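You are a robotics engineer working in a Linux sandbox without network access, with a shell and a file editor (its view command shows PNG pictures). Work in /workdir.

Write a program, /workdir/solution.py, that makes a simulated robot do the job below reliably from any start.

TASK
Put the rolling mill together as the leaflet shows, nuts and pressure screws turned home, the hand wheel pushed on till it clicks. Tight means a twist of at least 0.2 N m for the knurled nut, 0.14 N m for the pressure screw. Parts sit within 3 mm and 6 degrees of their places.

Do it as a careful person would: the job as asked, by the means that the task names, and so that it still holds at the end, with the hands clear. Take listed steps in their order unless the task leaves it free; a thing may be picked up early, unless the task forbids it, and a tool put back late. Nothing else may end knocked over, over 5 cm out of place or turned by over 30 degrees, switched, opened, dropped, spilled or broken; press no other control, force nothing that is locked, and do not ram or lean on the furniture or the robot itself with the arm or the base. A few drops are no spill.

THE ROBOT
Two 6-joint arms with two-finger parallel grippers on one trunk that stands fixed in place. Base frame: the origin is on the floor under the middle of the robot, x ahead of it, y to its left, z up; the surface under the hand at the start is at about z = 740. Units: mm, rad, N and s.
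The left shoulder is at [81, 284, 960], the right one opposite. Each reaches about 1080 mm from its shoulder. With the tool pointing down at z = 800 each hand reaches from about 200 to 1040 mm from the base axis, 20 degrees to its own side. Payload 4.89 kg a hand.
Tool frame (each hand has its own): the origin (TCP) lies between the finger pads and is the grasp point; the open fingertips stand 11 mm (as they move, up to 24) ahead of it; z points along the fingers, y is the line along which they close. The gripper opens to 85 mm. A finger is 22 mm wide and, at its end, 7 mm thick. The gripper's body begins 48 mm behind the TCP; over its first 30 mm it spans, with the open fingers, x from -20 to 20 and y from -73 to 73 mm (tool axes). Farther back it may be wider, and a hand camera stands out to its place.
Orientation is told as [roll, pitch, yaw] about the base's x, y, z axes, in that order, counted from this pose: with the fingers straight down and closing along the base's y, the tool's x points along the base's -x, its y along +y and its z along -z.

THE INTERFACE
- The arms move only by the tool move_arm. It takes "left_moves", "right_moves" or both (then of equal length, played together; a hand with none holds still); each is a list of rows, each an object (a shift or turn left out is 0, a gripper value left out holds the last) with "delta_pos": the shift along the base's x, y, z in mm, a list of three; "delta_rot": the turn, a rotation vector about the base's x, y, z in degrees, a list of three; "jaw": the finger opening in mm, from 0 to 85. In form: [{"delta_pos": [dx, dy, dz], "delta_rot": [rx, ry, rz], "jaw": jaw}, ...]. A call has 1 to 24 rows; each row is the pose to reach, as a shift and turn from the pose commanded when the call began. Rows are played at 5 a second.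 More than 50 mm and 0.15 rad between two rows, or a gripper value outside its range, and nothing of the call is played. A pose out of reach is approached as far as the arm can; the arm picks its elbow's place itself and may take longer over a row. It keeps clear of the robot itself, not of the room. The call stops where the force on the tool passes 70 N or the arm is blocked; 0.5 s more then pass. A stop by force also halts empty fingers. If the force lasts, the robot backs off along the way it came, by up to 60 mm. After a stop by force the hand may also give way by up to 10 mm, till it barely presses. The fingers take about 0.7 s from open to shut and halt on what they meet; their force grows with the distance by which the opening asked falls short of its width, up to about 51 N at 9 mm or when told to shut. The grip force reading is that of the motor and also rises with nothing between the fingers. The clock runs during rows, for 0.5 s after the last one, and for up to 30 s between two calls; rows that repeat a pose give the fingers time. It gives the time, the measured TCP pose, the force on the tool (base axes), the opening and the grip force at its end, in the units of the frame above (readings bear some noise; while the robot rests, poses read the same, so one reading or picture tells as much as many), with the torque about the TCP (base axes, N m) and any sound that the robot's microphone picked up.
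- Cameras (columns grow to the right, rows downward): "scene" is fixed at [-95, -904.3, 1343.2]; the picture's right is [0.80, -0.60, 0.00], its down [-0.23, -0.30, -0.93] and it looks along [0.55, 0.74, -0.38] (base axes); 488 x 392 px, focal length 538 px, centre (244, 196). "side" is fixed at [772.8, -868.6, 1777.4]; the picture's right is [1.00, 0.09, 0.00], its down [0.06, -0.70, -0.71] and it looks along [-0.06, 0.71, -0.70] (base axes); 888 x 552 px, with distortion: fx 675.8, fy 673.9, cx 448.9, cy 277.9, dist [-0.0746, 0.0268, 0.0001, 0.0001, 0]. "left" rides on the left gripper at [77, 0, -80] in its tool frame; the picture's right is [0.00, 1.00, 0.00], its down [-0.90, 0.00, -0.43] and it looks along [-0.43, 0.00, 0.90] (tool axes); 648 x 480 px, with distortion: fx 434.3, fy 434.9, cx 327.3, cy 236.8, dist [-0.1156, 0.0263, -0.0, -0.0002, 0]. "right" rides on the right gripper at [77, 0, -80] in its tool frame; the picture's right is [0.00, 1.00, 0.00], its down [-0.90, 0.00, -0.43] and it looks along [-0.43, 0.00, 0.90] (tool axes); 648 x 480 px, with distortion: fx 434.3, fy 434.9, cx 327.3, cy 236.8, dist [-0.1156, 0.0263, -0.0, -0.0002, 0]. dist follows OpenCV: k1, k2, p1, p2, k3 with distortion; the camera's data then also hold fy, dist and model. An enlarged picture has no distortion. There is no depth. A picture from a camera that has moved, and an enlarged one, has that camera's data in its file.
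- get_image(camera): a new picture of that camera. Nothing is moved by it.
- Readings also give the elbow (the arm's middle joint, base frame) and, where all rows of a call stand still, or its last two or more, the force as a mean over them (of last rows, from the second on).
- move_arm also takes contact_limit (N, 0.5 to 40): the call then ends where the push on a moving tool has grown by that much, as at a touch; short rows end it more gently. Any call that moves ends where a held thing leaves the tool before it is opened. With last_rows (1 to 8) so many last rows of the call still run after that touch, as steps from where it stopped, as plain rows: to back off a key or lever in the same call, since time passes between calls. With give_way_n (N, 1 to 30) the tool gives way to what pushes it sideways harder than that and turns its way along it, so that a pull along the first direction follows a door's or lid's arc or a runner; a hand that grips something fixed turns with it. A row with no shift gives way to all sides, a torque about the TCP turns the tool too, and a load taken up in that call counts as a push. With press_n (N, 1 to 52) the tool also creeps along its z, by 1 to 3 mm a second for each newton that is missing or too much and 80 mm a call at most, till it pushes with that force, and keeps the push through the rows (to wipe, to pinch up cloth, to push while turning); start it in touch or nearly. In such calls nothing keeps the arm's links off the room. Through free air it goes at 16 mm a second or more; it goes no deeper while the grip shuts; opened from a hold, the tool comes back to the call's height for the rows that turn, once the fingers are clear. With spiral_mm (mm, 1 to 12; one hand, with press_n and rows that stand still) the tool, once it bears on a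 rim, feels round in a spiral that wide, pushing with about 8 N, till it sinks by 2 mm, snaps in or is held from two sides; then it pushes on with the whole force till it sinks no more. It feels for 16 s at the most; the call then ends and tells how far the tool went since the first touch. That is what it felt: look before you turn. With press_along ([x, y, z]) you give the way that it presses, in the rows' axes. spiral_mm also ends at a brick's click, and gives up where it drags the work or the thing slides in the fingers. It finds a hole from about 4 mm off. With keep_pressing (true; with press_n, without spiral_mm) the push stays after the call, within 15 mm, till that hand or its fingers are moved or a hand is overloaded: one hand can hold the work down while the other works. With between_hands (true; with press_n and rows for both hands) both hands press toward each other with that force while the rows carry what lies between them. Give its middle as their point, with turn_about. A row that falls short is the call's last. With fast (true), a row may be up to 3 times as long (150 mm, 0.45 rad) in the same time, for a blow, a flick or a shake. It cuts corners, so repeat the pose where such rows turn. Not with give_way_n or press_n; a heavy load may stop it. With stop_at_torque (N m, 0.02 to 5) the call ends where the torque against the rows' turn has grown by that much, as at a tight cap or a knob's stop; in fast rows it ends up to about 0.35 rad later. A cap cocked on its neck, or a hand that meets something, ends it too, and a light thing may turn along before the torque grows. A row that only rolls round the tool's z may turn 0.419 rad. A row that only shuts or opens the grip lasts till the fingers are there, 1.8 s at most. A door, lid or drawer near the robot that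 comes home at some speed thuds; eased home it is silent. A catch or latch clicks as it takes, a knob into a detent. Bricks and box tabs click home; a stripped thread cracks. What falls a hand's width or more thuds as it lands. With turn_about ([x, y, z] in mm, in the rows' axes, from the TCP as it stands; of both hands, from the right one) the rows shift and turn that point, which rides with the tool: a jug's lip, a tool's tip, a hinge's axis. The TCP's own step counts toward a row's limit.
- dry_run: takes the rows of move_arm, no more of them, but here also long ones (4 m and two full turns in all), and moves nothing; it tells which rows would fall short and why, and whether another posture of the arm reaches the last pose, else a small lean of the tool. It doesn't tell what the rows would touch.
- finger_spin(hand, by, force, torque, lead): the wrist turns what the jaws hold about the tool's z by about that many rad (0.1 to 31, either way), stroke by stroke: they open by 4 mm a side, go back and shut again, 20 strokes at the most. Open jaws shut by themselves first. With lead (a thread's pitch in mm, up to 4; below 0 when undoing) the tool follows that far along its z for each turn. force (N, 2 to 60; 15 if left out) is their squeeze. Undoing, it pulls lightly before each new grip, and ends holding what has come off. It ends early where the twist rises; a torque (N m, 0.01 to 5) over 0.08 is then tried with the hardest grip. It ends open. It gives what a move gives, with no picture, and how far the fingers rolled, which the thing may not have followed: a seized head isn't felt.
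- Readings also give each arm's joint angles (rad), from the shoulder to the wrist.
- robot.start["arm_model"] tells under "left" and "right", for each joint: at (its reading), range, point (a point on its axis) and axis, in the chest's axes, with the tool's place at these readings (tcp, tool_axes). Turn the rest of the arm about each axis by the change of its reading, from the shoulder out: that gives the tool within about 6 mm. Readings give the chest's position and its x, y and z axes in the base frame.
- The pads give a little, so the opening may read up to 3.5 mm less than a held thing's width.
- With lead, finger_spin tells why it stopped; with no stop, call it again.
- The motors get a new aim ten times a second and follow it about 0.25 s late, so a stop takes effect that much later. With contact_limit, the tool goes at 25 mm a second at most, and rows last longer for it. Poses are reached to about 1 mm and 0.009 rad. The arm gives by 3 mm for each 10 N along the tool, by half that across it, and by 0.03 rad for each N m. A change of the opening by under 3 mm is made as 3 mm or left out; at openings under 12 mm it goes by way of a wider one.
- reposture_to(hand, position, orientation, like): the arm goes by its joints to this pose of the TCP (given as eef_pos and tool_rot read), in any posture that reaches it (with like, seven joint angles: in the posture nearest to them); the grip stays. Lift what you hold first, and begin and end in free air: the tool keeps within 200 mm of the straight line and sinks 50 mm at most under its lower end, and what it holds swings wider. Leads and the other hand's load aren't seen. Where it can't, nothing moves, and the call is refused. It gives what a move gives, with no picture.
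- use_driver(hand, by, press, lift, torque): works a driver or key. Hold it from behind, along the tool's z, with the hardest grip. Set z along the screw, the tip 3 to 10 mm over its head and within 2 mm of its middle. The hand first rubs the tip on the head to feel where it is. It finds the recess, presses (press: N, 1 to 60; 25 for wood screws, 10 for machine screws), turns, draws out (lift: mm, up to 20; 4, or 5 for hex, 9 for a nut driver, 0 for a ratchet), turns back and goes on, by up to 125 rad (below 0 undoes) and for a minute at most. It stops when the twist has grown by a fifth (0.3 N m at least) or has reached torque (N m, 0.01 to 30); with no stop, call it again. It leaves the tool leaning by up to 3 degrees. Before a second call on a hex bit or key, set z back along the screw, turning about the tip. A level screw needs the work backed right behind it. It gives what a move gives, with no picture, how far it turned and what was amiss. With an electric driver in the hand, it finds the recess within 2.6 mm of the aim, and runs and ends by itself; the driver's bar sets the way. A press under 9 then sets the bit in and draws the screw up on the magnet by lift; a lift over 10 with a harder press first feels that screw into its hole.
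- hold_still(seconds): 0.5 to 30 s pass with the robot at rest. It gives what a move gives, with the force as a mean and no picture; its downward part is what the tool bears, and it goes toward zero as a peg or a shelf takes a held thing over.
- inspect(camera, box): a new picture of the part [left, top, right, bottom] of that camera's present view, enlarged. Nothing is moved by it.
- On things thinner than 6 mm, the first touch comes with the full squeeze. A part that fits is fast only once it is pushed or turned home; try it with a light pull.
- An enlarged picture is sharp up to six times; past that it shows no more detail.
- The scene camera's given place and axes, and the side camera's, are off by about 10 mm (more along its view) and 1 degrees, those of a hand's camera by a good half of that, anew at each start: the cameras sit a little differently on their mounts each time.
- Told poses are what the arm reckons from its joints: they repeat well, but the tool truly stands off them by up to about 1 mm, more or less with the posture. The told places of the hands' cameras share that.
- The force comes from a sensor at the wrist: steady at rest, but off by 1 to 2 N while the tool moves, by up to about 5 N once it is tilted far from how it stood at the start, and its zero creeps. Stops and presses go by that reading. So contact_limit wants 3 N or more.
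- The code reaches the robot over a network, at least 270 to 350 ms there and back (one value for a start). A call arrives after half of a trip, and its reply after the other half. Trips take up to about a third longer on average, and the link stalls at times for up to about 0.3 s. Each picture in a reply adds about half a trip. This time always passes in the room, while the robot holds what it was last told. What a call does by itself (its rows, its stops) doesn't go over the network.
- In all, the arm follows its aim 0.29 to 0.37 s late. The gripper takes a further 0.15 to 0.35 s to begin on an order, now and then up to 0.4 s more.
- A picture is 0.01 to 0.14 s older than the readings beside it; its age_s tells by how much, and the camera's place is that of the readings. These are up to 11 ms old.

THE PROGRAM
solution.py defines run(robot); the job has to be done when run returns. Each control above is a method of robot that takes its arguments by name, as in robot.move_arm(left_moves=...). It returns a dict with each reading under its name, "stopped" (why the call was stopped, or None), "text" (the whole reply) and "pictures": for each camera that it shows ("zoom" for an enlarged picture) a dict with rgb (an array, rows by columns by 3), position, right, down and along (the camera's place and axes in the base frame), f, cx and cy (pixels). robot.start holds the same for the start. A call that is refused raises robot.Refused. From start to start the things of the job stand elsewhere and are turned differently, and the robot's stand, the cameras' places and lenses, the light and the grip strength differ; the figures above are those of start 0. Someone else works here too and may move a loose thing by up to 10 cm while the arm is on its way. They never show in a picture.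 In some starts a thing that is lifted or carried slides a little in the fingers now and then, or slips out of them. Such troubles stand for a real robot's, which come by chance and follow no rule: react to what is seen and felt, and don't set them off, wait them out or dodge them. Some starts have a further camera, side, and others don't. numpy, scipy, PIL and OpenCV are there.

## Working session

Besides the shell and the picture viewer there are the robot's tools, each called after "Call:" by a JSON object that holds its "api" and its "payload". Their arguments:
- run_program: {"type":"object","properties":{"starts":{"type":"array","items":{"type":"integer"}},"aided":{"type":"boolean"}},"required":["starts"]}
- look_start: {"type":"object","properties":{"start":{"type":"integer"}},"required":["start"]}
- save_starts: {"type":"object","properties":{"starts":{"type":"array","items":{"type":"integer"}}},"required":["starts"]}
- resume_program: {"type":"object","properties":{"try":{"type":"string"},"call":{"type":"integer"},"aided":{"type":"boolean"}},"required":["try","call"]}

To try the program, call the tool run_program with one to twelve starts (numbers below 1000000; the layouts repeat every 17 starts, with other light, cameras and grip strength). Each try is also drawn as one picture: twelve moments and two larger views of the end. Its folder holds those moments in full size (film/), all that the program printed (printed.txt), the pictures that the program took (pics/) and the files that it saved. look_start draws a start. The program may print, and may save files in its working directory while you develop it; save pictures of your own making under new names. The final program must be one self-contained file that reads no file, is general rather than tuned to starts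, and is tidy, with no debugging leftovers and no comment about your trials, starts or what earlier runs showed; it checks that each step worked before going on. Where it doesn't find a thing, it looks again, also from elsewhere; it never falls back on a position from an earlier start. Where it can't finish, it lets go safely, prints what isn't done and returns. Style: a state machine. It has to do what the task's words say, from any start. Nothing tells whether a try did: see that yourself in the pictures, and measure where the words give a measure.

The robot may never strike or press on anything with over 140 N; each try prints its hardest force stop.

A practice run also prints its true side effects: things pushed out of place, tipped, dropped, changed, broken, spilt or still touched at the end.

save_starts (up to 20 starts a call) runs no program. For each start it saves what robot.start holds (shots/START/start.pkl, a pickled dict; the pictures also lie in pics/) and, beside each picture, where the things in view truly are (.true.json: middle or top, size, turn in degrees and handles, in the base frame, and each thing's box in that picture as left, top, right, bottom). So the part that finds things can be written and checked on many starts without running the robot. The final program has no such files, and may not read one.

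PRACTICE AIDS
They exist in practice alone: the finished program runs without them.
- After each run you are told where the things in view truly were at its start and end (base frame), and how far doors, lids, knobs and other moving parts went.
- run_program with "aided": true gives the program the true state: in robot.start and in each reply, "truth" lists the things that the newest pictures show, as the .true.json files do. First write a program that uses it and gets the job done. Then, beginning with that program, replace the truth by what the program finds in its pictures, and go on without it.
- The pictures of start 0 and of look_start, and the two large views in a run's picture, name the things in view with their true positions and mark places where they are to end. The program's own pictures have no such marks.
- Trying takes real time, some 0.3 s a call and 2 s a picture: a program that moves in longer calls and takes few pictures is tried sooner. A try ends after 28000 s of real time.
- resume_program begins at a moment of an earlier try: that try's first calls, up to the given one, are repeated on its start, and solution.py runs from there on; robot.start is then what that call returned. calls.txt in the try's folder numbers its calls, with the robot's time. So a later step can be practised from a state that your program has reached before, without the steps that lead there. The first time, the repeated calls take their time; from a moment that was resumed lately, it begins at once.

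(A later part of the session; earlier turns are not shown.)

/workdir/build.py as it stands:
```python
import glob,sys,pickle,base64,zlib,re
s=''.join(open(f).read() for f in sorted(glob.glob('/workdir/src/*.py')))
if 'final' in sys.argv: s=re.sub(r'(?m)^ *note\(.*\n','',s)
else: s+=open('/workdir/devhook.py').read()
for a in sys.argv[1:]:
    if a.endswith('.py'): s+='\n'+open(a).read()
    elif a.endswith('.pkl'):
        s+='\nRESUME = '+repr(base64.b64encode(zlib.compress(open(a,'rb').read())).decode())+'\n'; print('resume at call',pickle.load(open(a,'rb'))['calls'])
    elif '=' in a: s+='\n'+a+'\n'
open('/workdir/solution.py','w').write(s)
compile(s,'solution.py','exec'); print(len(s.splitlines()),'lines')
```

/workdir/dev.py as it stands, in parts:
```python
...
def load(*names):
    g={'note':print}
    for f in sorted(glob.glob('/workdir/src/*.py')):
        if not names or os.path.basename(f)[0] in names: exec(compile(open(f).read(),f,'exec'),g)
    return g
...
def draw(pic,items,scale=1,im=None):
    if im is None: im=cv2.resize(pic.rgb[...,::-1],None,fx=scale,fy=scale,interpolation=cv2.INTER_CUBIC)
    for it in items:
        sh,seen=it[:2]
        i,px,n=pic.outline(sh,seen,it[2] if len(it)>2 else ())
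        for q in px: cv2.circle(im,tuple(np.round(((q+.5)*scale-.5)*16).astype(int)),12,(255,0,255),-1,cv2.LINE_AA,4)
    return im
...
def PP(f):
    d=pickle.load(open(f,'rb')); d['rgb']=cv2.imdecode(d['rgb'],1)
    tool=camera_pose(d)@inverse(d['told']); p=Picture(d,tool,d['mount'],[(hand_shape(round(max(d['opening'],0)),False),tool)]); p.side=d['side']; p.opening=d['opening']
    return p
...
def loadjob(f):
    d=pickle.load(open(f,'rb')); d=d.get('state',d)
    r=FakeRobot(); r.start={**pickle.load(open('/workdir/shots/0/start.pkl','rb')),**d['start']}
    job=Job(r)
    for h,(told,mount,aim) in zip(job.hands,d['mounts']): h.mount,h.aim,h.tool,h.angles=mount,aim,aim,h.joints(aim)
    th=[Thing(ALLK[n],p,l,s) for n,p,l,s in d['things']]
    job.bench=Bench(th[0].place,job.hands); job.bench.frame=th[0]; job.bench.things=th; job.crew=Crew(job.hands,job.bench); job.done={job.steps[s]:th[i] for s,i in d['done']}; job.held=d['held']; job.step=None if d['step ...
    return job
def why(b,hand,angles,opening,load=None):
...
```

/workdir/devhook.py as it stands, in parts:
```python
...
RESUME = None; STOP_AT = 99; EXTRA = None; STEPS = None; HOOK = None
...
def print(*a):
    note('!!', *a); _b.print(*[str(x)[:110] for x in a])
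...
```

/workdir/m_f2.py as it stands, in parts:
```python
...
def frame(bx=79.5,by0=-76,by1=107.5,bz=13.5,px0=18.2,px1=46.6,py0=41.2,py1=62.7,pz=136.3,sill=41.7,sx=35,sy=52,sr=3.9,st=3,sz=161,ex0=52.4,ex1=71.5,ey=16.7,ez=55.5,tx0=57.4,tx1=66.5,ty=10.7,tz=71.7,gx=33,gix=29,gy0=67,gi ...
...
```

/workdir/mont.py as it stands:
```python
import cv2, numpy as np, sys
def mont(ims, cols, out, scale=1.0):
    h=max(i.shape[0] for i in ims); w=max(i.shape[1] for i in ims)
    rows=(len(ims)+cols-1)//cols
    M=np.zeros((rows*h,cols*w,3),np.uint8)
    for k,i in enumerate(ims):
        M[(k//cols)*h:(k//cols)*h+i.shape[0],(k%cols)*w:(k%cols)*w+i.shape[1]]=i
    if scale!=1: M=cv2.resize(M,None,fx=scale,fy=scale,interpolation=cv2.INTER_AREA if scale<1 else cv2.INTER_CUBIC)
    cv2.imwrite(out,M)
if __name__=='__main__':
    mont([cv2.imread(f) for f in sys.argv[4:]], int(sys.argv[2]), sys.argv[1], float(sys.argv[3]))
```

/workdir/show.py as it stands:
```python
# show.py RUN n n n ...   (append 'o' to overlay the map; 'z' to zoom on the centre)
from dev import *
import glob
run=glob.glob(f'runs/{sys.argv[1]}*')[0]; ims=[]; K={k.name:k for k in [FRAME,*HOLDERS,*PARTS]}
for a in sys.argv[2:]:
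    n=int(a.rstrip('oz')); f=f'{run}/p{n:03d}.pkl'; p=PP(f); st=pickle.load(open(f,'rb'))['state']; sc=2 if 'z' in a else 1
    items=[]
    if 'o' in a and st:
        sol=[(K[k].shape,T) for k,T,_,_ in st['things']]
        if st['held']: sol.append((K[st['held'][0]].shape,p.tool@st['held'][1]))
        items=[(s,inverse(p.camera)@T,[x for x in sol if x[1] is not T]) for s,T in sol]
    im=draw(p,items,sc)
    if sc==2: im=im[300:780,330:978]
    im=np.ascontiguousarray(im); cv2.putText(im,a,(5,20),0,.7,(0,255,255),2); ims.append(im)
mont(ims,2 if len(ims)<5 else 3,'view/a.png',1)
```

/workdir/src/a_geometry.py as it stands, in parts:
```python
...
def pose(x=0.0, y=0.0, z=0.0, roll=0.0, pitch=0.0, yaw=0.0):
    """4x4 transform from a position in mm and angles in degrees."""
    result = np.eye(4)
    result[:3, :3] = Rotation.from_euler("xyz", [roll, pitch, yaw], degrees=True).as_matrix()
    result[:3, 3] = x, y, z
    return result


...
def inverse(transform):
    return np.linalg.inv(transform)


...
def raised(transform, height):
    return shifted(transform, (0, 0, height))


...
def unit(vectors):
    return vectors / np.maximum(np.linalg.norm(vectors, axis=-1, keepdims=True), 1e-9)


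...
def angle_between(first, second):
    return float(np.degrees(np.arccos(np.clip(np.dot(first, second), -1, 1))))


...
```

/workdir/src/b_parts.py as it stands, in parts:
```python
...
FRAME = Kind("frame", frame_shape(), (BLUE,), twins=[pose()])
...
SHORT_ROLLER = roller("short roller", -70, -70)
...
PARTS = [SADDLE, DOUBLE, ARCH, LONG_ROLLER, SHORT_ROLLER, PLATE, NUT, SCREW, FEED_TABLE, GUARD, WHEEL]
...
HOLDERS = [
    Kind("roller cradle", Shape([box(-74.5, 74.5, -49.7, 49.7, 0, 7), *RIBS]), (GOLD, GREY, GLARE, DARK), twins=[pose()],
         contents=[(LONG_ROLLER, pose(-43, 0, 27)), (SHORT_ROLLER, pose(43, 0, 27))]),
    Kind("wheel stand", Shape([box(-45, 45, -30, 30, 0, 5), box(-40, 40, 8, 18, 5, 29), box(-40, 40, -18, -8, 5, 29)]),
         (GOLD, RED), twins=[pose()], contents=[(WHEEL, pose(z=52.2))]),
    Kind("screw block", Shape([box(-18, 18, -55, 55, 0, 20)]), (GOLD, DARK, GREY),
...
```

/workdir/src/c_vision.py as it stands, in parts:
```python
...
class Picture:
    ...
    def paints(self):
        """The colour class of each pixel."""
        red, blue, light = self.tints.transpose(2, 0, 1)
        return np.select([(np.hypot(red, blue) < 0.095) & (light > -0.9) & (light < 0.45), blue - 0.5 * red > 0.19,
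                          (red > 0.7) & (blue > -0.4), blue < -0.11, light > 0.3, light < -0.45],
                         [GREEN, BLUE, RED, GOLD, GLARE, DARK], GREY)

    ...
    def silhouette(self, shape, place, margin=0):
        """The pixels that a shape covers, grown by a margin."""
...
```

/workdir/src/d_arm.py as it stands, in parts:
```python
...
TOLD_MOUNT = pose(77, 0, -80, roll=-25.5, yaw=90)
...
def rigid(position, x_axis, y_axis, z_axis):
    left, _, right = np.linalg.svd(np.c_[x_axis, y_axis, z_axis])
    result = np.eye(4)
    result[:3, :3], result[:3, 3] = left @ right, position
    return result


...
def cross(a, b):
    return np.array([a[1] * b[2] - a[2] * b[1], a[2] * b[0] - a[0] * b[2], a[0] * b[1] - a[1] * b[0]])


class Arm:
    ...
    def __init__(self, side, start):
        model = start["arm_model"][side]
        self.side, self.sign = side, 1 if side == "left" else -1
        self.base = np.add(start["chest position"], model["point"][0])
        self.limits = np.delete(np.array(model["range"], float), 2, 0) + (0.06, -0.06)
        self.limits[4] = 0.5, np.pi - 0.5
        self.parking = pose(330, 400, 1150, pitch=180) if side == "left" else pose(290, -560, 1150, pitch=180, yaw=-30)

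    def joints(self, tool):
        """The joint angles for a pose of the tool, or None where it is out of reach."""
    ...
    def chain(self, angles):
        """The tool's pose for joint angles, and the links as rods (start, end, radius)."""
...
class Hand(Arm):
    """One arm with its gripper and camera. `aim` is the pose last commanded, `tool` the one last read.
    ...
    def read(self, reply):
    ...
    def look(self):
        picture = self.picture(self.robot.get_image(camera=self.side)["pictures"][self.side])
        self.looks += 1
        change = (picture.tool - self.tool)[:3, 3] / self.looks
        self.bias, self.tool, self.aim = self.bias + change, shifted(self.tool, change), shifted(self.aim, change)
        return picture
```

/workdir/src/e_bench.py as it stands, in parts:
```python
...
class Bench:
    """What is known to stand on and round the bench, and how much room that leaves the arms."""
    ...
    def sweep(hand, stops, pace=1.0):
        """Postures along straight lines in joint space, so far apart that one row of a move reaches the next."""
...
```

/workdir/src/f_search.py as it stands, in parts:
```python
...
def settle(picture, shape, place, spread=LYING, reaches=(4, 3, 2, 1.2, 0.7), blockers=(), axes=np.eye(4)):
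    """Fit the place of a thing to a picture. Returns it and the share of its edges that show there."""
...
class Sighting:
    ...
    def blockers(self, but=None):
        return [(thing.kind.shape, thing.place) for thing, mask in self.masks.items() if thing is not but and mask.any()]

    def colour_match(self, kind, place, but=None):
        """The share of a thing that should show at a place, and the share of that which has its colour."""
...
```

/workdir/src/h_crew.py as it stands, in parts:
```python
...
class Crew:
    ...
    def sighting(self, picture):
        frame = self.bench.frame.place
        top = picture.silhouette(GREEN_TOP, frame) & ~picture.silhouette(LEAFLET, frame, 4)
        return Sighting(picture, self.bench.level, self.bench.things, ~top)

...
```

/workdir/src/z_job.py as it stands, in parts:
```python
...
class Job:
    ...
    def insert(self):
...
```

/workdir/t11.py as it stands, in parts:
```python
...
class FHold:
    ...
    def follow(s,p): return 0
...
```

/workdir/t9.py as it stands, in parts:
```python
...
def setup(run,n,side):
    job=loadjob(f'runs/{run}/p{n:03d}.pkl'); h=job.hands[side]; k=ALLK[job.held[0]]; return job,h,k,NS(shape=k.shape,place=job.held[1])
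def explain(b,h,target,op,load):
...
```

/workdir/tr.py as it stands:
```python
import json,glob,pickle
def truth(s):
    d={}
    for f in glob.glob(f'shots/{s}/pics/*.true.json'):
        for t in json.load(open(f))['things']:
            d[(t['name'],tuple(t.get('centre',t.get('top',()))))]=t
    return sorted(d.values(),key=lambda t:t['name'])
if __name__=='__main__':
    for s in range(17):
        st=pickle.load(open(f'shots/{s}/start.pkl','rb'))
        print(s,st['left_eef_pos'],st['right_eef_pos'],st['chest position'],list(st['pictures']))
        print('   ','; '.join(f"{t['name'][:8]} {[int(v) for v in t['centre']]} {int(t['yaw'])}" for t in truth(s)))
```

Call:
{"api": "resume_program", "payload": {"try": "021_start21", "call": 211}}

```text
start 21: the program ran to its end; ended at 476 s after 8 calls; force stops 0; side effects: none; picture: runs/024_start21/film.png
truly, at the start (base frame, mm): saddle bearing middle [681.0, 319.0, 750.0], turned -63.0 degrees; saddle bearing middle [551.0, 261.0, 750.0], turned -60.0 degrees; double bearing middle [850.0, 413.0, 760.0], turned 20.0 degrees; double bearing middle [550.0, 430.0, 760.0], turned 93.0 degrees; arch bearing middle [679.0, 204.0, 756.0], turned -111.0 degrees; arch bearing middle [775.0, 312.0, 756.0], turned -80.0 degrees; long roller middle [757.0, -239.0, 768.0], turned 0.0 degrees; short roller middle [843.0, -224.0, 768.0], turned -180.0 degrees; bridge plate middle [733.0, 424.0, 746.0], turned 57.0 degrees; bridge plate middle [575.0, 523.0, 746.0], turned -67.0 degrees; feed table middle [679.0, -215.0, 756.0], turned -93.0 degrees; feed table middle [596.0, 28.0, 756.0], turned -30.0 degrees; gear guard middle [599.0, 101.0, 799.0], turned 94.0 degrees; knurled nut middle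 [883.0, 82.0, 747.0], turned 90.0 degrees; knurled nut middle [913.0, -131.0, 747.0], turned -151.0 degrees; knurled nut middle [863.0, 182.0, 747.0], turned -7.0 degrees
truly, at the end (base frame, mm): saddle bearing middle [750.0, -2.0, 792.0], turned -90.0 degrees; double bearing middle [750.0, 102.0, 822.0], turned 90.0 degrees; double bearing middle [750.0, -2.0, 822.0], turned -90.0 degrees; arch bearing middle [750.0, -2.0, 859.0], turned -90.0 degrees; arch bearing middle [750.0, 102.0, 859.0], turned -90.0 degrees; long roller middle [750.0, 45.0, 802.0], turned 0.0 degrees; short roller middle [750.0, 61.0, 843.0], turned -180.0 degrees; bridge plate middle [750.0, 102.0, 883.0], turned 90.0 degrees; bridge plate middle [575.0, 523.0, 746.0], turned -67.0 degrees; feed table middle [679.0, -215.0, 756.0], turned -93.0 degrees; feed table middle [596.0, 28.0, 756.0], turned -30.0 degrees; gear guard middle [599.0, 101.0, 799.0], turned 94.0 degrees; knurled nut middle [883.0, 82.0, 747.0], turned 90.0 degrees; knurled nut middle [913.0, -131.0, 747.0], turned -151.0 degrees; knurled nut middle [863.0, 182.0, 747.0], turned -7.0 degrees; knurled nut middle [836.0, -104.0, 747.0], turned 176.0 degrees
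it found no way there; nothing moved
it found no way there; nothing moved
it found no way there; nothing moved
it found no way there; nothing moved
it found no way there; nothing moved
it found no way there; nothing moved
it found no way there; nothing moved
it found no way there; nothing moved
```

```bash
cd /workdir && export OMP_NUM_THREADS=1 && cat > x_room2.py <<'E'
def views(h):
    for eye, at in (((720, 60, 1330), (300, 520, 1180)), ((700, 200, 1200), (300, 520, 1050))):
        eye, at = np.array(eye, float), np.array(at, float); z = unit(at - eye)
        for roll in (180, 150, -150, 120, -120, 90, -90):
            x = unit(np.cross(z, Z)); cam = rigid(eye, x, np.cross(z, x), z) @ pose(yaw=roll)
            tool = cam @ inverse(TOLD_MOUNT); a = h.joints(tool)
            if a is not None: yield a; break
def run(robot):
    st = _pk.loads(_zl.decompress(_b64.b64decode(RESUME)))
    robot.start.update(st['start'])
    h = Hand(robot, 'right'); h.limits[4] = 0.2, 2.9
    for a in views(h):
        _b.print(a, h.follow([h.chain(q)[0] for q in Bench.sweep(h, [h.angles, a])])); h.look()
E
python3 build.py x_room2.py $(ls runs/021_start21/state09*); cat > /tmp/a.py <<'E'
import sys; sys.path.insert(0,'/workdir')
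from dev import *
exec(open('x_room2.py').read())
job=loadjob('runs/021_start21/p072.pkl'); h=job.hands[1]; h.limits[4] = 0.2, 2.9
for a in views(h): print(a, h.chain(a)[0][:3,2:].T, why(job.bench,h,a,85))
E
python3 /tmp/a.py
```

```text
resume at call 208
2225 lines
[ 0.29  0.56  0.73  1.23  0.43 -2.82] [[  -0.28    0.86   -0.42]
 [ 625.75  118.2  1322.38]] ('arm-room', 30.0)
[ 0.47  0.74  0.77  1.52  0.48 -2.77] [[  -0.4     0.79   -0.46]
 [ 598.23  242.53 1187.21]] ('arm-room', 30.0)
```

Call:
{"api": "resume_program", "payload": {"try": "021_start21", "call": 211}}

```text
start 21: the program ran to its end; ended at 486 s after 5 calls; force stops 0; side effects: none; picture: runs/025_start21/film.png
truly, at the start (base frame, mm): saddle bearing middle [681.0, 319.0, 750.0], turned -63.0 degrees; saddle bearing middle [551.0, 261.0, 750.0], turned -60.0 degrees; double bearing middle [850.0, 413.0, 760.0], turned 20.0 degrees; double bearing middle [550.0, 430.0, 760.0], turned 93.0 degrees; arch bearing middle [679.0, 204.0, 756.0], turned -111.0 degrees; arch bearing middle [775.0, 312.0, 756.0], turned -80.0 degrees; long roller middle [757.0, -239.0, 768.0], turned 0.0 degrees; short roller middle [843.0, -224.0, 768.0], turned -180.0 degrees; bridge plate middle [733.0, 424.0, 746.0], turned 57.0 degrees; bridge plate middle [575.0, 523.0, 746.0], turned -67.0 degrees; feed table middle [679.0, -215.0, 756.0], turned -93.0 degrees; feed table middle [596.0, 28.0, 756.0], turned -30.0 degrees; gear guard middle [599.0, 101.0, 799.0], turned 94.0 degrees; knurled nut middle [883.0, 82.0, 747.0], turned 90.0 degrees; knurled nut middle [913.0, -131.0, 747.0], turned -151.0 degrees; knurled nut middle [863.0, 182.0, 747.0], turned -7.0 degrees
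truly, at the end (base frame, mm): saddle bearing middle [750.0, -2.0, 792.0], turned -90.0 degrees; double bearing middle [750.0, 102.0, 822.0], turned 90.0 degrees; double bearing middle [750.0, -2.0, 822.0], turned -90.0 degrees; arch bearing middle [750.0, -2.0, 859.0], turned -90.0 degrees; arch bearing middle [750.0, 102.0, 859.0], turned -90.0 degrees; long roller middle [750.0, 45.0, 802.0], turned 0.0 degrees; short roller middle [750.0, 61.0, 843.0], turned -180.0 degrees; bridge plate middle [750.0, 102.0, 883.0], turned 90.0 degrees; bridge plate middle [575.0, 523.0, 746.0], turned -67.0 degrees; feed table middle [679.0, -215.0, 756.0], turned -93.0 degrees; feed table middle [596.0, 28.0, 756.0], turned -30.0 degrees; gear guard middle [599.0, 101.0, 799.0], turned 94.0 degrees; knurled nut middle [883.0, 82.0, 747.0], turned 90.0 degrees; knurled nut middle [913.0, -131.0, 747.0], turned -151.0 degrees; knurled nut middle [863.0, 182.0, 747.0], turned -7.0 degrees; knurled nut middle [836.0, -104.0, 747.0], turned 176.0 degrees
[ 0.29  0.56  0.73  1.23  0.43 -2.82] None
[ 0.47  0.74  0.77  1.52  0.48 -2.77] None
```

```bash
cd /workdir && export OMP_NUM_THREADS=1 && python3 show.py 025 0 1
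```

```text
(no output)
```

View /workdir/view/a.png

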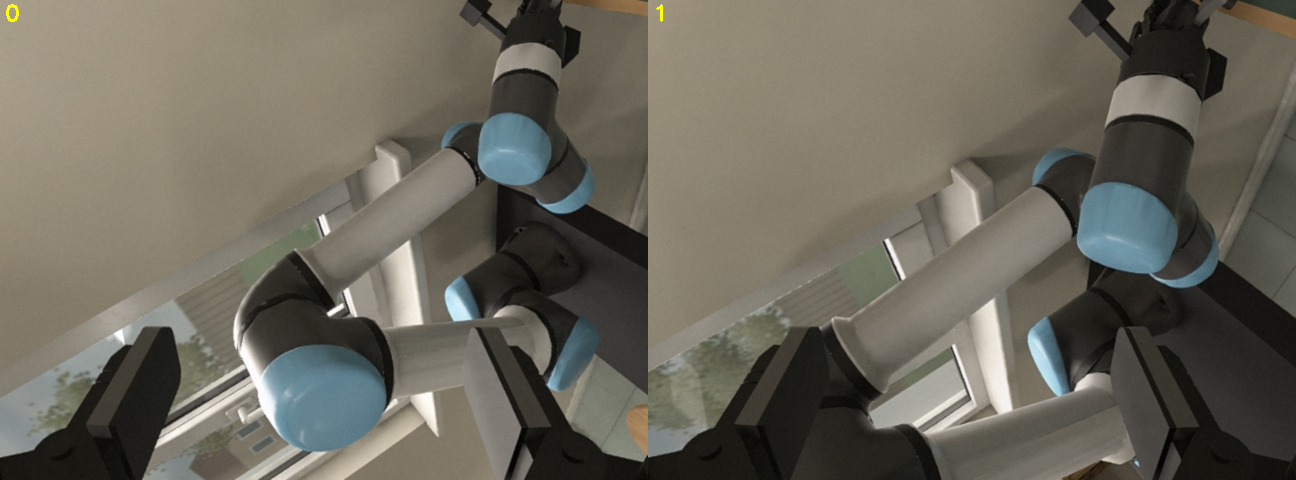

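```bash
cd /workdir && awk '/== choose step 5/{f=1} f{print; n++} n>34{exit}' runs/021_start26/log.txt | cut -c1-200; echo ......; grep -n "Setback" runs/021_start19/log.txt | head -4; n=$(grep -n "stopped as it left" runs/021_start19/log.txt | cut -d: -f1); sed -n "$((n-22)),$((n+14))p" runs/021_start19/log.txt | cut -c1-260
```

```text
== choose step 5 short roller cpu 23
plan right short roller [ 945.99 -173.94  766.62] tilt 9.9 skew 0 w 40 goal None
== approach step 5 short roller cpu 24
  #150 t=350 move l20  -> [ 330.4  399.4 1149.2] F[0.2 0.9 0.1] w85.1 g0.1 
  #151 t=357 move r24 [54] -> [ 933.2 -182.2  908.9] F[0.1 1.  0.2] w54.1 g0.0 
  #152 t=358 move r2 [54] -> [ 932.8 -181.8  842. ] F[-0.4  1.1  0. ] w54.1 g0.1 
  [p052 right]
seen 0.24 [-0.7   0.83  0.02 -0.01  0.    1.94]
!! Setback: the short roller is not where it was
== recover step 5 short roller cpu 24
== search step 5 short roller cpu 24
  #154 t=364 move r15 [85] -> [ 875.1 -174.1  976.1] F[ 0.5  0.4 -0.1] w85.1 g0.1 
  [p053 right]
lacking ['short roller'] [[950.0, -105.0, 750.0], [953.0, -249.0, 750.0]]
  #156 t=366 move r1 [85] -> [ 861.1 -182.   976.7] F[ 0.6  0.7 -0.1] w85.1 g0.0 
  [p054 right]
lacking ['short roller'] [[951.0, -105.0, 750.0], [954.0, -249.0, 750.0]]
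  #158 t=372 move r21  -> [ 290.7 -559.6 1150.3] F[0.8 0.3 0. ] w85.1 g0.0 
  #159 t=375 move l11 [85] -> [680.1 469.2 976.5] F[-0.1  0.1 -0.5] w85.1 g0.1 
  [p055 left]
lacking ['short roller'] []
  #161 t=378 move l7 [85] -> [891.6 468.1 964.3] F[-1.1 -0.1 -1. ] w85.1 g0.1 
  [p056 left]
lacking ['short roller'] [[1132.0, 328.0, 750.0]]
  #163 t=382 move l7 [85] -> [907.8 227.3 963.7] F[0.6 1.  0. ] w85.1 g0.1 
  [p057 left]
lacking ['short roller'] [[1139.0, 328.0, 750.0]]
  #165 t=387 move l8 [85] -> [648.8 299.  977.1] F[-0.8 -0.2  0. ] w85.1 g0.0 
  [p058 left]
lacking ['short roller'] []
  #167 t=390 move l7 [85] -> [648.7  58.4 976.5] F[-0.9  0.8  0. ] w85.1 g0.1 
  [p059 left]
lacking ['short roller'] [[962.0, -113.0, 750.0]]
  #169 t=393 move l7 [85] -> [878.5  59.9 965.1] F[-1.1  0.1 -0.6] w85.1 g0.2 
  [p060 left]
......
560:!! Setback: the hand was stopped as it left the knurled nut
730:!! Setback: the pressure screw did not come up
817:!! Setback: no pressure screw is in sight
840:!! Setback: the pressure screw is not where it was
  [p091 right]
hold 0.72 [-0.31 -0.04  0.17  0.08 -1.19  0.01]
error [0.2  0.08 0.   0.04 0.96 0.01]
  #282 t=916 move r1 contact=5.0 -> [765.5 150.5 935.7] F[ 0.1  0.1 -0.3] w26.0 g55.9 
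  [p092 right]
hold 0.71 [-0.12  0.02 -0.03  0.17 -1.23 -0.01]
error [ 0.53 -0.09 -0.12  0.05  1.23  0.05]
  #284 t=918 move r1 contact=5.0 -> [765.2 149.8 935.1] F[-0.1  0.7 -1. ] w26.0 g55.7 
  [p093 right]
hold 0.71 [-0.03 -0.02  0.02  0.21 -0.11  0.  ]
error [0.68 0.57 0.01 0.09 1.2  0.07]
  #286 t=920 move r1 contact=5.0 -> [764.5 148.9 935.1] F[ 0.3  0.5 -0.5] w26.0 g55.8 
  [p094 right]
hold 0.72 [ 0.08 -0.03 -0.11  0.15 -0.23  0.03]
error [ 1.65  1.47  0.31 -0.2   0.58  0.08]
  #288 t=922 move r1 contact=5.0 -> [764.6 148.9 934.9] F[ 0.1  0.9 -0.4] w26.0 g55.8 
== insert step 12 knurled nut cpu 34
  #289 t=924 move r4 contact=7.0 -> [765.1 150.3 925.2] F[3.5 4.9 0.6] w25.2 g56.2 STOP stopped in row 4 (right hand): the force on the tool changed by as much as was asked; the 
short 7.71
== release step 12 knurled nut cpu 34
  #290 t=926 move r1 [33] -> [765.1 150.3 925.2] F[-0.1  0.9  0.2] w33.3 g0.1 
  #291 t=928 move r1  -> [764.2 148.9 936.6] F[-0.3  0.6 -1.1] w33.3 g0.2 
!! Setback: the hand was stopped as it left the knurled nut
== recover step 12 knurled nut cpu 34
  #292 t=929 move r7 contact=10.0 -> [762.7 148.  945.9] F[-0.2  0.8 -1.1] w33.3 g0.1 
== verify step 12 knurled nut cpu 34
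  #293 t=931 move r3 [85] -> [ 723.8  151.3 1019.9] F[-0.6  0.2 -0.7] w84.8 g0.0 
  [p095 right]
seat 0.65 8.74
  #295 t=933 move r1 [85] -> [ 723.5  155.4 1020.3] F[-0.8 -0.1 -0.2] w84.8 g0.1 
  [p096 right]
seat 0.69 8.53
  #297 t=936 move r8 [85] -> [ 737.8  120.9 1020.7] F[-0.2  0.8  0. ] w84.8 g0.0 
  [p097 right]
seat 0.69 8.53
== regrip step 12 knurled nut cpu 34
  #299 t=943 move r24  -> [ 362.6 -569.8 1184.5] F[ 0.2 -0.1  0.3] w84.8 g0.1 
```

```bash
cd /workdir && n=$(grep -n "did not come up" runs/021_start19/log.txt | cut -d: -f1); sed -n "$((n-12)),$((n+12))p" runs/021_start19/log.txt | cut -c1-260; echo; grep -n "Setback" -B7 -A6 runs/021_start20/log.txt | cut -c1-240
```

```text
== choose step 15 pressure screw cpu 43
plan left pressure screw [906.32 304.76 766.06] tilt 0.04 skew 0 w 34 goal None
== approach step 15 pressure screw cpu 43
  #374 t=1644 move l9 [48] -> [905.3 303.4 863.7] F[ 1.3 -1.2 -0.1] w48.1 g0.0 
  [p118 left]
seen 0.65 [-0.99 -0.16  0.2  -0.   -0.01  0.11]
== grasp step 15 pressure screw cpu 44
  #376 t=1648 move l6 contact=5.0 -> [904.2 304.1 804.4] F[ 1.2 -1.8  0.7] w48.1 g0.0 
  #377 t=1651 move l1 [0] -> [904.1 304.  804.6] F[ 0.9 -0.9  0.5] w34.8 g53.7 
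  [p119 left]
held 0.57 [-0.03 -0.05  0.33  0.01 -0.05 -0.23] [-0.15  0.02 -0.22 -0.03 -0.36 -0.03]
  #379 t=1653 move l3  -> [904.3 303.9 844.5] F[ 0.9 -1.1  0. ] w23.1 g1.5 STOP stopped in row 3 (left hand): the held thing left the tool; the commanded pose is now the 
!! Setback: the pressure screw did not come up
== recover step 15 pressure screw cpu 44
== search step 15 pressure screw cpu 44
  #380 t=1658 move l19  -> [ 329.2  399.6 1149.7] F[ 1.6 -1.3  0.3] w0.0 g44.1 
lacking ['pressure screw'] []
lacking ['pressure screw'] []
  #381 t=1662 move l9 [85] -> [580.8 493.  966. ] F[ 1.2 -1.3  1.2] w85.3 g0.1 
  [p120 left]
lacking ['pressure screw'] [[980.0, 263.0, 750.0]]
  #383 t=1665 move l8 [85] -> [841.1 468.9 965. ] F[ 1.4 -1.9  0.3] w85.3 g0.0 
  [p121 left]
lacking ['pressure screw'] [[935.0, 282.0, 750.0], [828.0, 372.0, 750.0], [711.0, 616.0, 750.0]]
  #385 t=1669 move l6 [85] -> [858.1 301.3 976.4] F[ 0.6 -1.1 -0.1] w85.3 g0.0 

107-  #70 t=150 move l7 contact=5.0 -> [709.9  99.7 768.2] F[0.3 0.2 0.1] w44.5 g0.0 
108-  #71 t=152 move l1 [0] -> [709.9  99.6 768.4] F[0.3 0.2 0.1] w30.0 g47.1 
109-  [p028 left]
110-held 0.79 [ 0.15 -0.31 -0.29 -0.02 -0.11  0.06] [-0.22 -0.01  0.18 -0.05 -0.32  0.04]
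111-  #73 t=154 move l3  -> [709.9  99.5 808.9] F[ 0.3  0.1 -2. ] w30.0 g46.3 
112-== carry step 1 saddle bearing cpu 16
113-  #74 t=157 move l11  -> [589.8  56.1 960.3] F[ 0.1  0.1 -0.3] w0.0 g34.2 STOP stopped in row 9 (left hand): the held thing left the tool; the commanded pose is now the  heard: thud
114:!! Setback: the left arm was stopped on its way: stopped in row 9 (left hand): the held thing left the tool; the commanded pose is now the measured one
115-== recover step 1 saddle bearing cpu 16
116-== search step 1 saddle bearing cpu 16
117-  #75 t=160 move l3 [85] -> [638.6  99.5 976.4] F[0.1 0.2 0.1] w85.2 g0.1 
118-  [p029 left]
119-lacking [] [[790.0, 292.0, 749.0], [559.0, -70.0, 749.0]]
120-== choose step 1 saddle bearing cpu 18
--
396-seen 0.9 [ 0.36  0.09 -0.28 -0.    0.    0.02]
397-== grasp step 8 bridge plate cpu 26
398-  #211 t=433 move l7 contact=5.0 -> [471.3 527.2 767.3] F[ 0.1 -0.1  0.8] w38.5 g0.0 
399-  #212 t=435 move l1 [0] -> [471.2 527.2 767.5] F[-1.5 -0.8  6.3] w24.0 g46.9 
400-  [p074 left]
401-held 0.86 [-0.36  0.44 -0.26  0.08 -0.06  0.33] [-0.15  0.02  0.23 -0.07 -0.21 -0.  ]
402-  #214 t=437 move l3  -> [472.1 526.9 807.3] F[0.5 0.3 0.3] w0.0 g34.3 STOP stopped in row 3 (left hand): the held thing left the tool; the commanded pose is now the 
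403:!! Setback: the bridge plate did not come up
404-== recover step 8 bridge plate cpu 26
405-== search step 8 bridge plate cpu 26
406-  #215 t=440 move l11 [85] -> [400.9 528.7 976.1] F[ 0.6 -0.1  0.4] w84.8 g0.1 
407-  [p075 left]
408-lacking [] [[766.0, 329.0, 749.0]]
409-== choose step 8 bridge plate cpu 27
--
469-  #247 t=505 move l7 contact=5.0 -> [669.6 -50.9 765.5] F[0.4 0.4 0.6] w38.0 g0.1 
470-  #248 t=507 move l1 [0] -> [669.4 -50.8 765.5] F[0.  0.4 0.8] w24.0 g47.1 
471-  [p085 left]
472-held 0.84 [-0.33  0.29 -0.12  0.16 -0.08  0.15] [-0.3   0.04  0.42 -0.17 -0.49 -0.01]
473-  #250 t=509 move l3  -> [669.3 -51.7 806.1] F[ 0.4 -0.1 -1.5] w24.0 g46.7 
474-== carry step 9 bridge plate cpu 30
475-  #251 t=512 move l17  -> [615.2  -2.6 962.3] F[ 0.4 -0.1  0.4] w0.0 g35.2 STOP stopped in row 11 (left hand): the held thing left the tool; the commanded pose is now the heard: thud
476:!! Setback: the left arm was stopped on its way: stopped in row 11 (left hand): the held thing left the tool; the commanded pose is now the measured one
477-== recover step 9 bridge plate cpu 30
478-== search step 9 bridge plate cpu 30
479-  #252 t=516 move l15  -> [ 330.4  400.9 1149.4] F[0.6 0.3 0.6] w0.0 g35.1 
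480-  #253 t=521 move r18 [85] -> [598.3 -50.2 976.1] F[ 0.8 -0.8 -0.6] w85.2 g0.1 
481-  [p086 right]
482-lacking [] [[755.0, 193.0, 749.0], [522.0, -20.0, 749.0]]
```

```bash
cd /workdir && export OMP_NUM_THREADS=1 && python3 - <<'E'
import sys; sys.path.insert(0,'/workdir')
from dev import *
K={k.name:k for k in [FRAME,*HOLDERS,*PARTS]}; ims=[]
for run,n,o in (('021_start26',52,1),('021_start26',53,0),('021_start19',121,1),('021_start19',122,1),('021_start20',29,1),('021_start20',86,1)):
    f=f'runs/{run}/p{n:03d}.pkl'; p=PP(f); st=pickle.load(open(f,'rb'))['state']; sol=[(K[k].shape,T) for k,T,_,_ in st['things']]
    im=draw(p,[(s,inverse(p.camera)@T,[x for x in sol if x[1] is not T]) for s,T in sol] if o else [],1); im=np.ascontiguousarray(im); cv2.putText(im,f'{run[-2:]} {n}',(5,20),0,.7,(0,255,255),2); ims.append(im)
mont(ims,3,'view/a.png',1)
E
```

```text
(no output)
```

View /workdir/view/a.png

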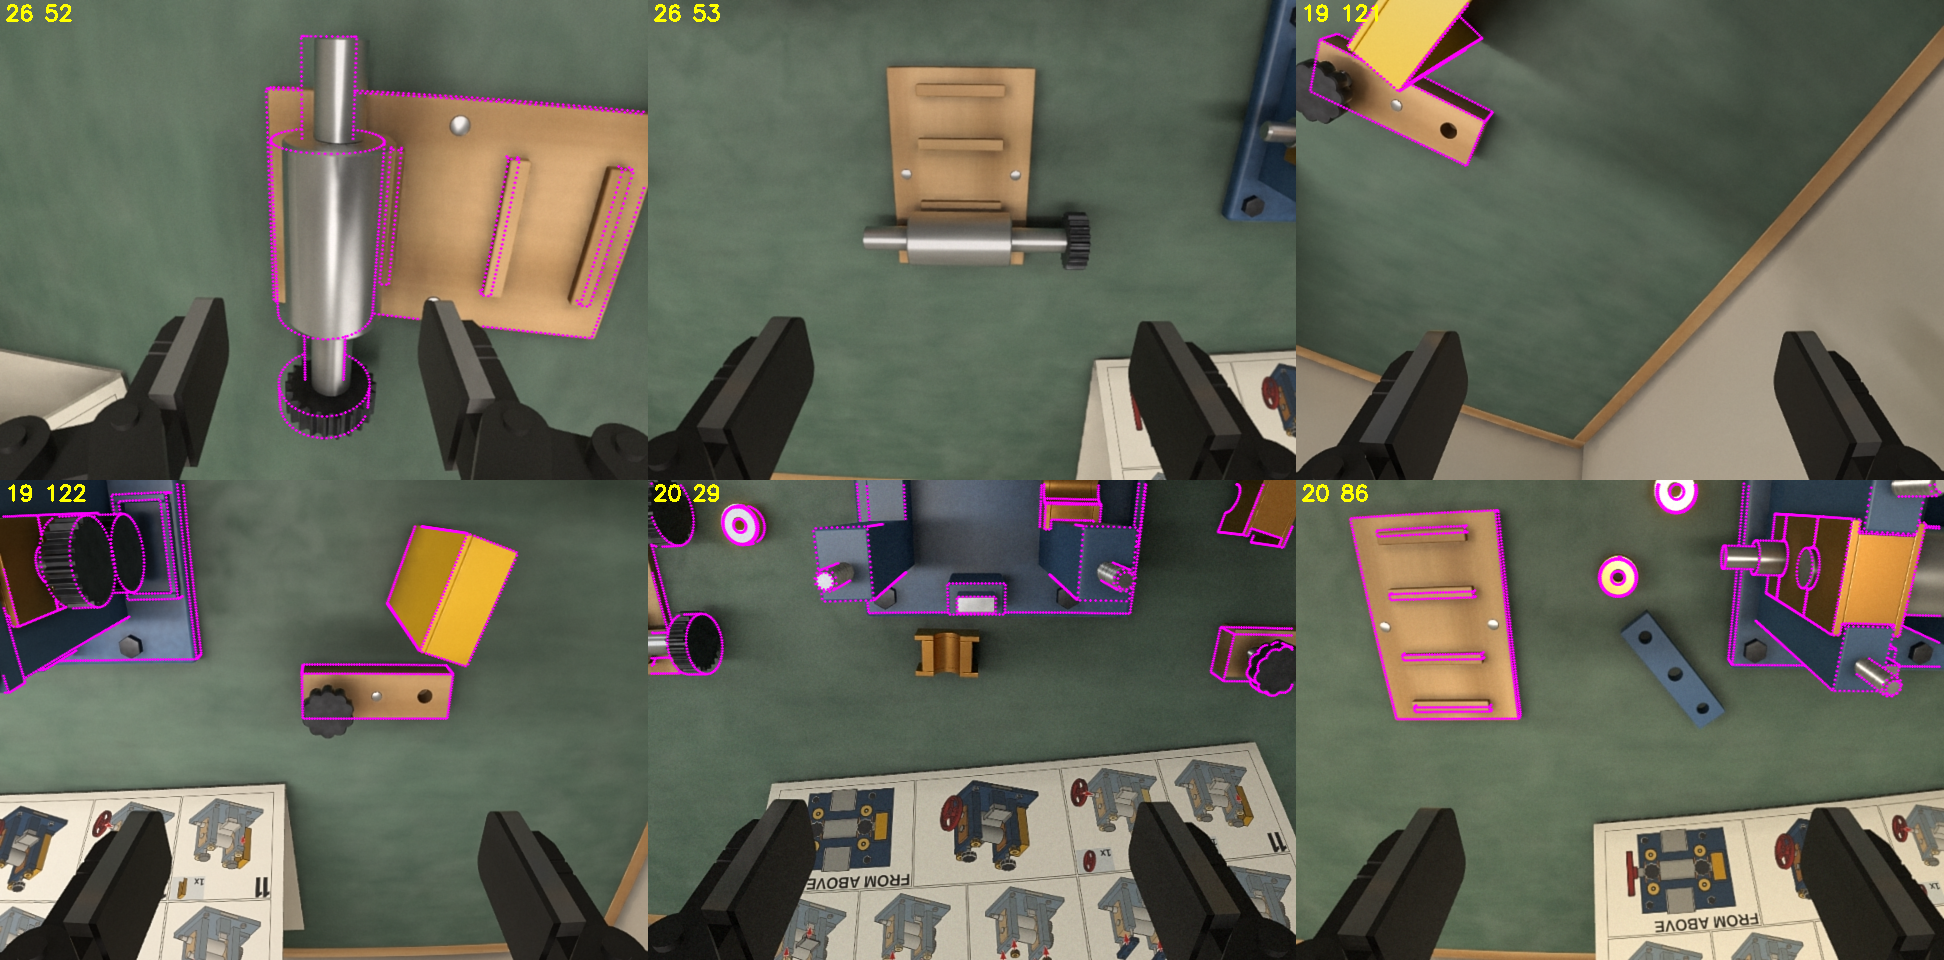

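```bash
cd /workdir && export OMP_NUM_THREADS=1 && n=$(grep -n "stopped as it left" runs/021_start19/log.txt | cut -d: -f1); sed -n "$((n-36)),$((n-22))p" runs/021_start19/log.txt | cut -c1-160; python3 - <<'E'
import sys; sys.path.insert(0,'/workdir')
from dev import *
for n in (90,91,92,93,94):
    f=f'runs/021_start19/p{n:03d}.pkl'; job=loadjob(f); p=PP(f); h=job.hands[1]; h.STRETCH=817
    def span(a): return None if a is None else round(np.sqrt(425**2+392**2+2*425*392*np.cos(a[2])),1)
    print(n,p.tool[:3,3],h.aim[:3,3],h.joints(p.tool),span(h.joints(p.tool)),span(h.joints(h.aim)),[span(h.joints(raised(p.tool,d))) for d in (2,11)], angle_between(p.tool[:3,2],-Z))
print(pickle.load(open('shots/0/start.pkl','rb'))['arm_model']['right'])
f='runs/021_start26/p052.pkl'; job=loadjob(f); p=PP(f); s=job.crew.sighting(p)
t=[t for t in job.bench.things if t.kind is SHORT_ROLLER][0]
pl,sup=settle(p,t.kind.shape,t.place,blockers=s.blockers(t)); print(sup,s.colour_match(t.kind,pl,t),pl[:3,3],t.place[:3,3],job.bench.frame.place[:3,3])
m=p.silhouette(t.kind.shape,pl); print(np.bincount(p.paints[m],minlength=7)/m.sum())
E
grep -h "^seen" -B6 runs/02[01]*/log.txt | grep -A6 "^plan.*roller" | grep "^seen\|^plan" | cut -c1-70
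```

```text
seen 0.68 [-1.22 -0.7   0.12 -0.   -0.02  0.08]
== grasp step 12 knurled nut cpu 33
  #274 t=904 move r6 contact=5.0 -> [861.9 -24.3 769.2] F[-0.2  0.2 -0.3] w39.5 g0.0 
  #275 t=906 move r1 [0] -> [861.8 -24.2 769.2] F[-0.1  0.5  0. ] w26.0 g56.2 
  [p089 right]
held 0.75 [-1.09  0.49  0.19  0.    0.   -0.15] [ 1.03 -0.01 -1.01  0.04  1.32  0.  ]
  #277 t=908 move r3  -> [861.4 -24.3 809.4] F[-0.3  0.6 -1.3] w26.0 g55.2 
== carry step 12 knurled nut cpu 33
  #278 t=912 move r14  -> [765.6 151.1 940.8] F[-0.2  0.4 -0.6] w26.0 g55.6 
== align step 12 knurled nut cpu 33
  [p090 right]
hold 0.71 [-1.13 -0.    1.39  0.03 -1.6  -0.  ]
error [-0.44 -0.45 -0.68 -0.09  1.68 -0.08]
  #280 t=914 move r1 contact=5.0 -> [765.6 150.8 940.5] F[-0.4  0.5 -0.9] w26.0 g56.0 
  [p091 right]
90 [766.03 151.25 940.23] [765.95 151.81 940.02] [0.53 1.17 0.27 1.52 1.56 0.52] 809.4 810.1 [np.float64(810.0), np.float64(812.4)] 4.245302838313693
91 [766.08 151.07 939.76] [766.38 150.95 939.59] None None 815.7 [None, None] 2.928327651338979
92 [766.26 151.06 934.76] [766.6  151.08 934.78] None None None [None, None] 2.7503045581880716
93 [766.02 150.5  934.52] [766.42 150.76 934.53] None None None [None, None] 2.706863817640098
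94 [765.26 149.42 934.31] [765.73 149.94 934.45] None None None [None, None] 2.9607165914828215
{'at': [0.31695, 0.16109, 0.0, 1.53502, 1.69821, 1.56853, 0.31625], 'range': [[-2.96706, 2.96706], [-1.65806, 1.95477], [0.0, 0.0], [0.03491, 2.86234], [-1.15192, 4.76475], [-2.96706, 2.96706], [-3.05433, 3.05433]], 'point': [[60.0, -420.0, 0.0], [17.0, -288.9, 0.0], [17.0, -288.9, 0.0], [122.6, -392.1, 419.5], [492.1, -270.9, 370.6], [452.5, -150.2, 370.6], [547.7, -118.8, 270.8]], 'axis': [[0.0, 0.0, 1.0], [-0.3117, 0.9502, 0.0], [0.0, 0.0, 0.0], [-0.3117, 0.9502, 0.0], [0.3117, -0.9502, 0.0], [-0.9502, -0.3117, -0.0022], [0.0014, 0.0029, -1.0]], 'slides': [False, False, False, False, False, False, False], 'tcp': [547.9, -118.4, 128.7], 'tool_axes': [[-1.0, -0.0007, -0.0014], [-0.0007, 1.0, 0.0029], [0.0014, 0.0029, -1.0]]}
0.2569470369670972 (np.float64(1.0), np.float64(0.9416666666666667)) [ 945.52 -183.52  766.63] [ 946.08 -184.44  766.61] [849.89  99.54 739.83]
[0.07 0.   0.   0.08 0.19 0.14 0.51]
plan right long roller [ 706.3  -238.12  766.6 ] tilt 0.11 skew 0 w 40
seen 0.63 [-0.57  0.81 -0.09 -0.04  0.01 -0.  ]
plan right short roller [ 792.92 -223.12  766.44] tilt 0.12 skew 0 w 4
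seen 0.63 [-1.67  0.45 -0.1   0.    0.   -1.45]
plan right long roller [ 758.11 -240.44  766.99] tilt 0.07 skew 0 w 40
seen 0.54 [-0.22  0.93 -0.38 -0.13  0.    0.28]
plan right long roller [ 857.83 -188.6   766.94] tilt 8.03 skew 0 w 40
seen 0.54 [-1.14 -0.37  0.18  0.19  0.   -0.03]
plan right long roller [ 706.48 -238.25  766.65] tilt 0.12 skew 0 w 40
seen 0.62 [-0.9   0.75 -0.02 -0.06  0.01  0.07]
plan right short roller [ 792.72 -223.36  766.5 ] tilt 0.14 skew 0 w 4
seen 0.64 [-1.59  0.54 -0.09 -0.02 -0.   -1.18]
plan right long roller [ 857.7  -187.96  766.4 ] tilt 8.06 skew 0 w 40
seen 0.57 [-0.74 -0.28  0.26  0.2  -0.   -0.05]
plan right short roller [ 943.62 -172.97  766.42] tilt 10.0 skew 0 w 4
seen 0.55 [-0.98  0.19  0.04 -0.08  0.01 -0.09]
plan right long roller [ 809.54 -189.24  767.45] tilt 8.03 skew 0 w 40
seen 0.48 [-1.95  0.19 -0.24 -0.03  0.    0.22]
plan right short roller [ 895.58 -174.99  767.48] tilt 0.03 skew 0 w 4
seen 0.51 [-2.64 -0.36 -0.07  0.04 -0.    0.19]
plan left long roller [ 556.66 -190.03  766.64] tilt 0.06 skew 0 w 40 
seen 0.68 [-0.19 -0.75  0.07  0.   -0.   -0.01]
plan left short roller [ 645.42 -174.65  766.6 ] tilt 0.06 skew 0 w 40
seen 0.53 [-3.15 -0.95  0.31 -0.1   0.01 -0.19]
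plan right long roller [ 757.96 -240.3   766.97] tilt 0.11 skew 0 w 40
seen 0.53 [-0.05  0.8  -0.53 -0.15  0.01  0.36]
plan right short roller [ 843.67 -225.63  766.77] tilt 0.12 skew 0 w 4
seen 0.53 [-0.38 -0.3  -0.24  0.07 -0.   -0.06]
plan right long roller [ 857.52 -188.72  766.77] tilt 8.06 skew 0 w 40
seen 0.53 [-0.73  0.56 -0.04  0.04 -0.   -0.07]
plan right short roller [ 945.99 -173.94  766.62] tilt 9.9 skew 0 w 40
seen 0.24 [-0.7   0.83  0.02 -0.01  0.    1.94]
plan right short roller [ 945.62 -172.14  766.62] tilt 10.0 skew 0 w 4
seen 0.25 [-0.43 -0.7  -0.06 -0.03  0.    1.83]
```

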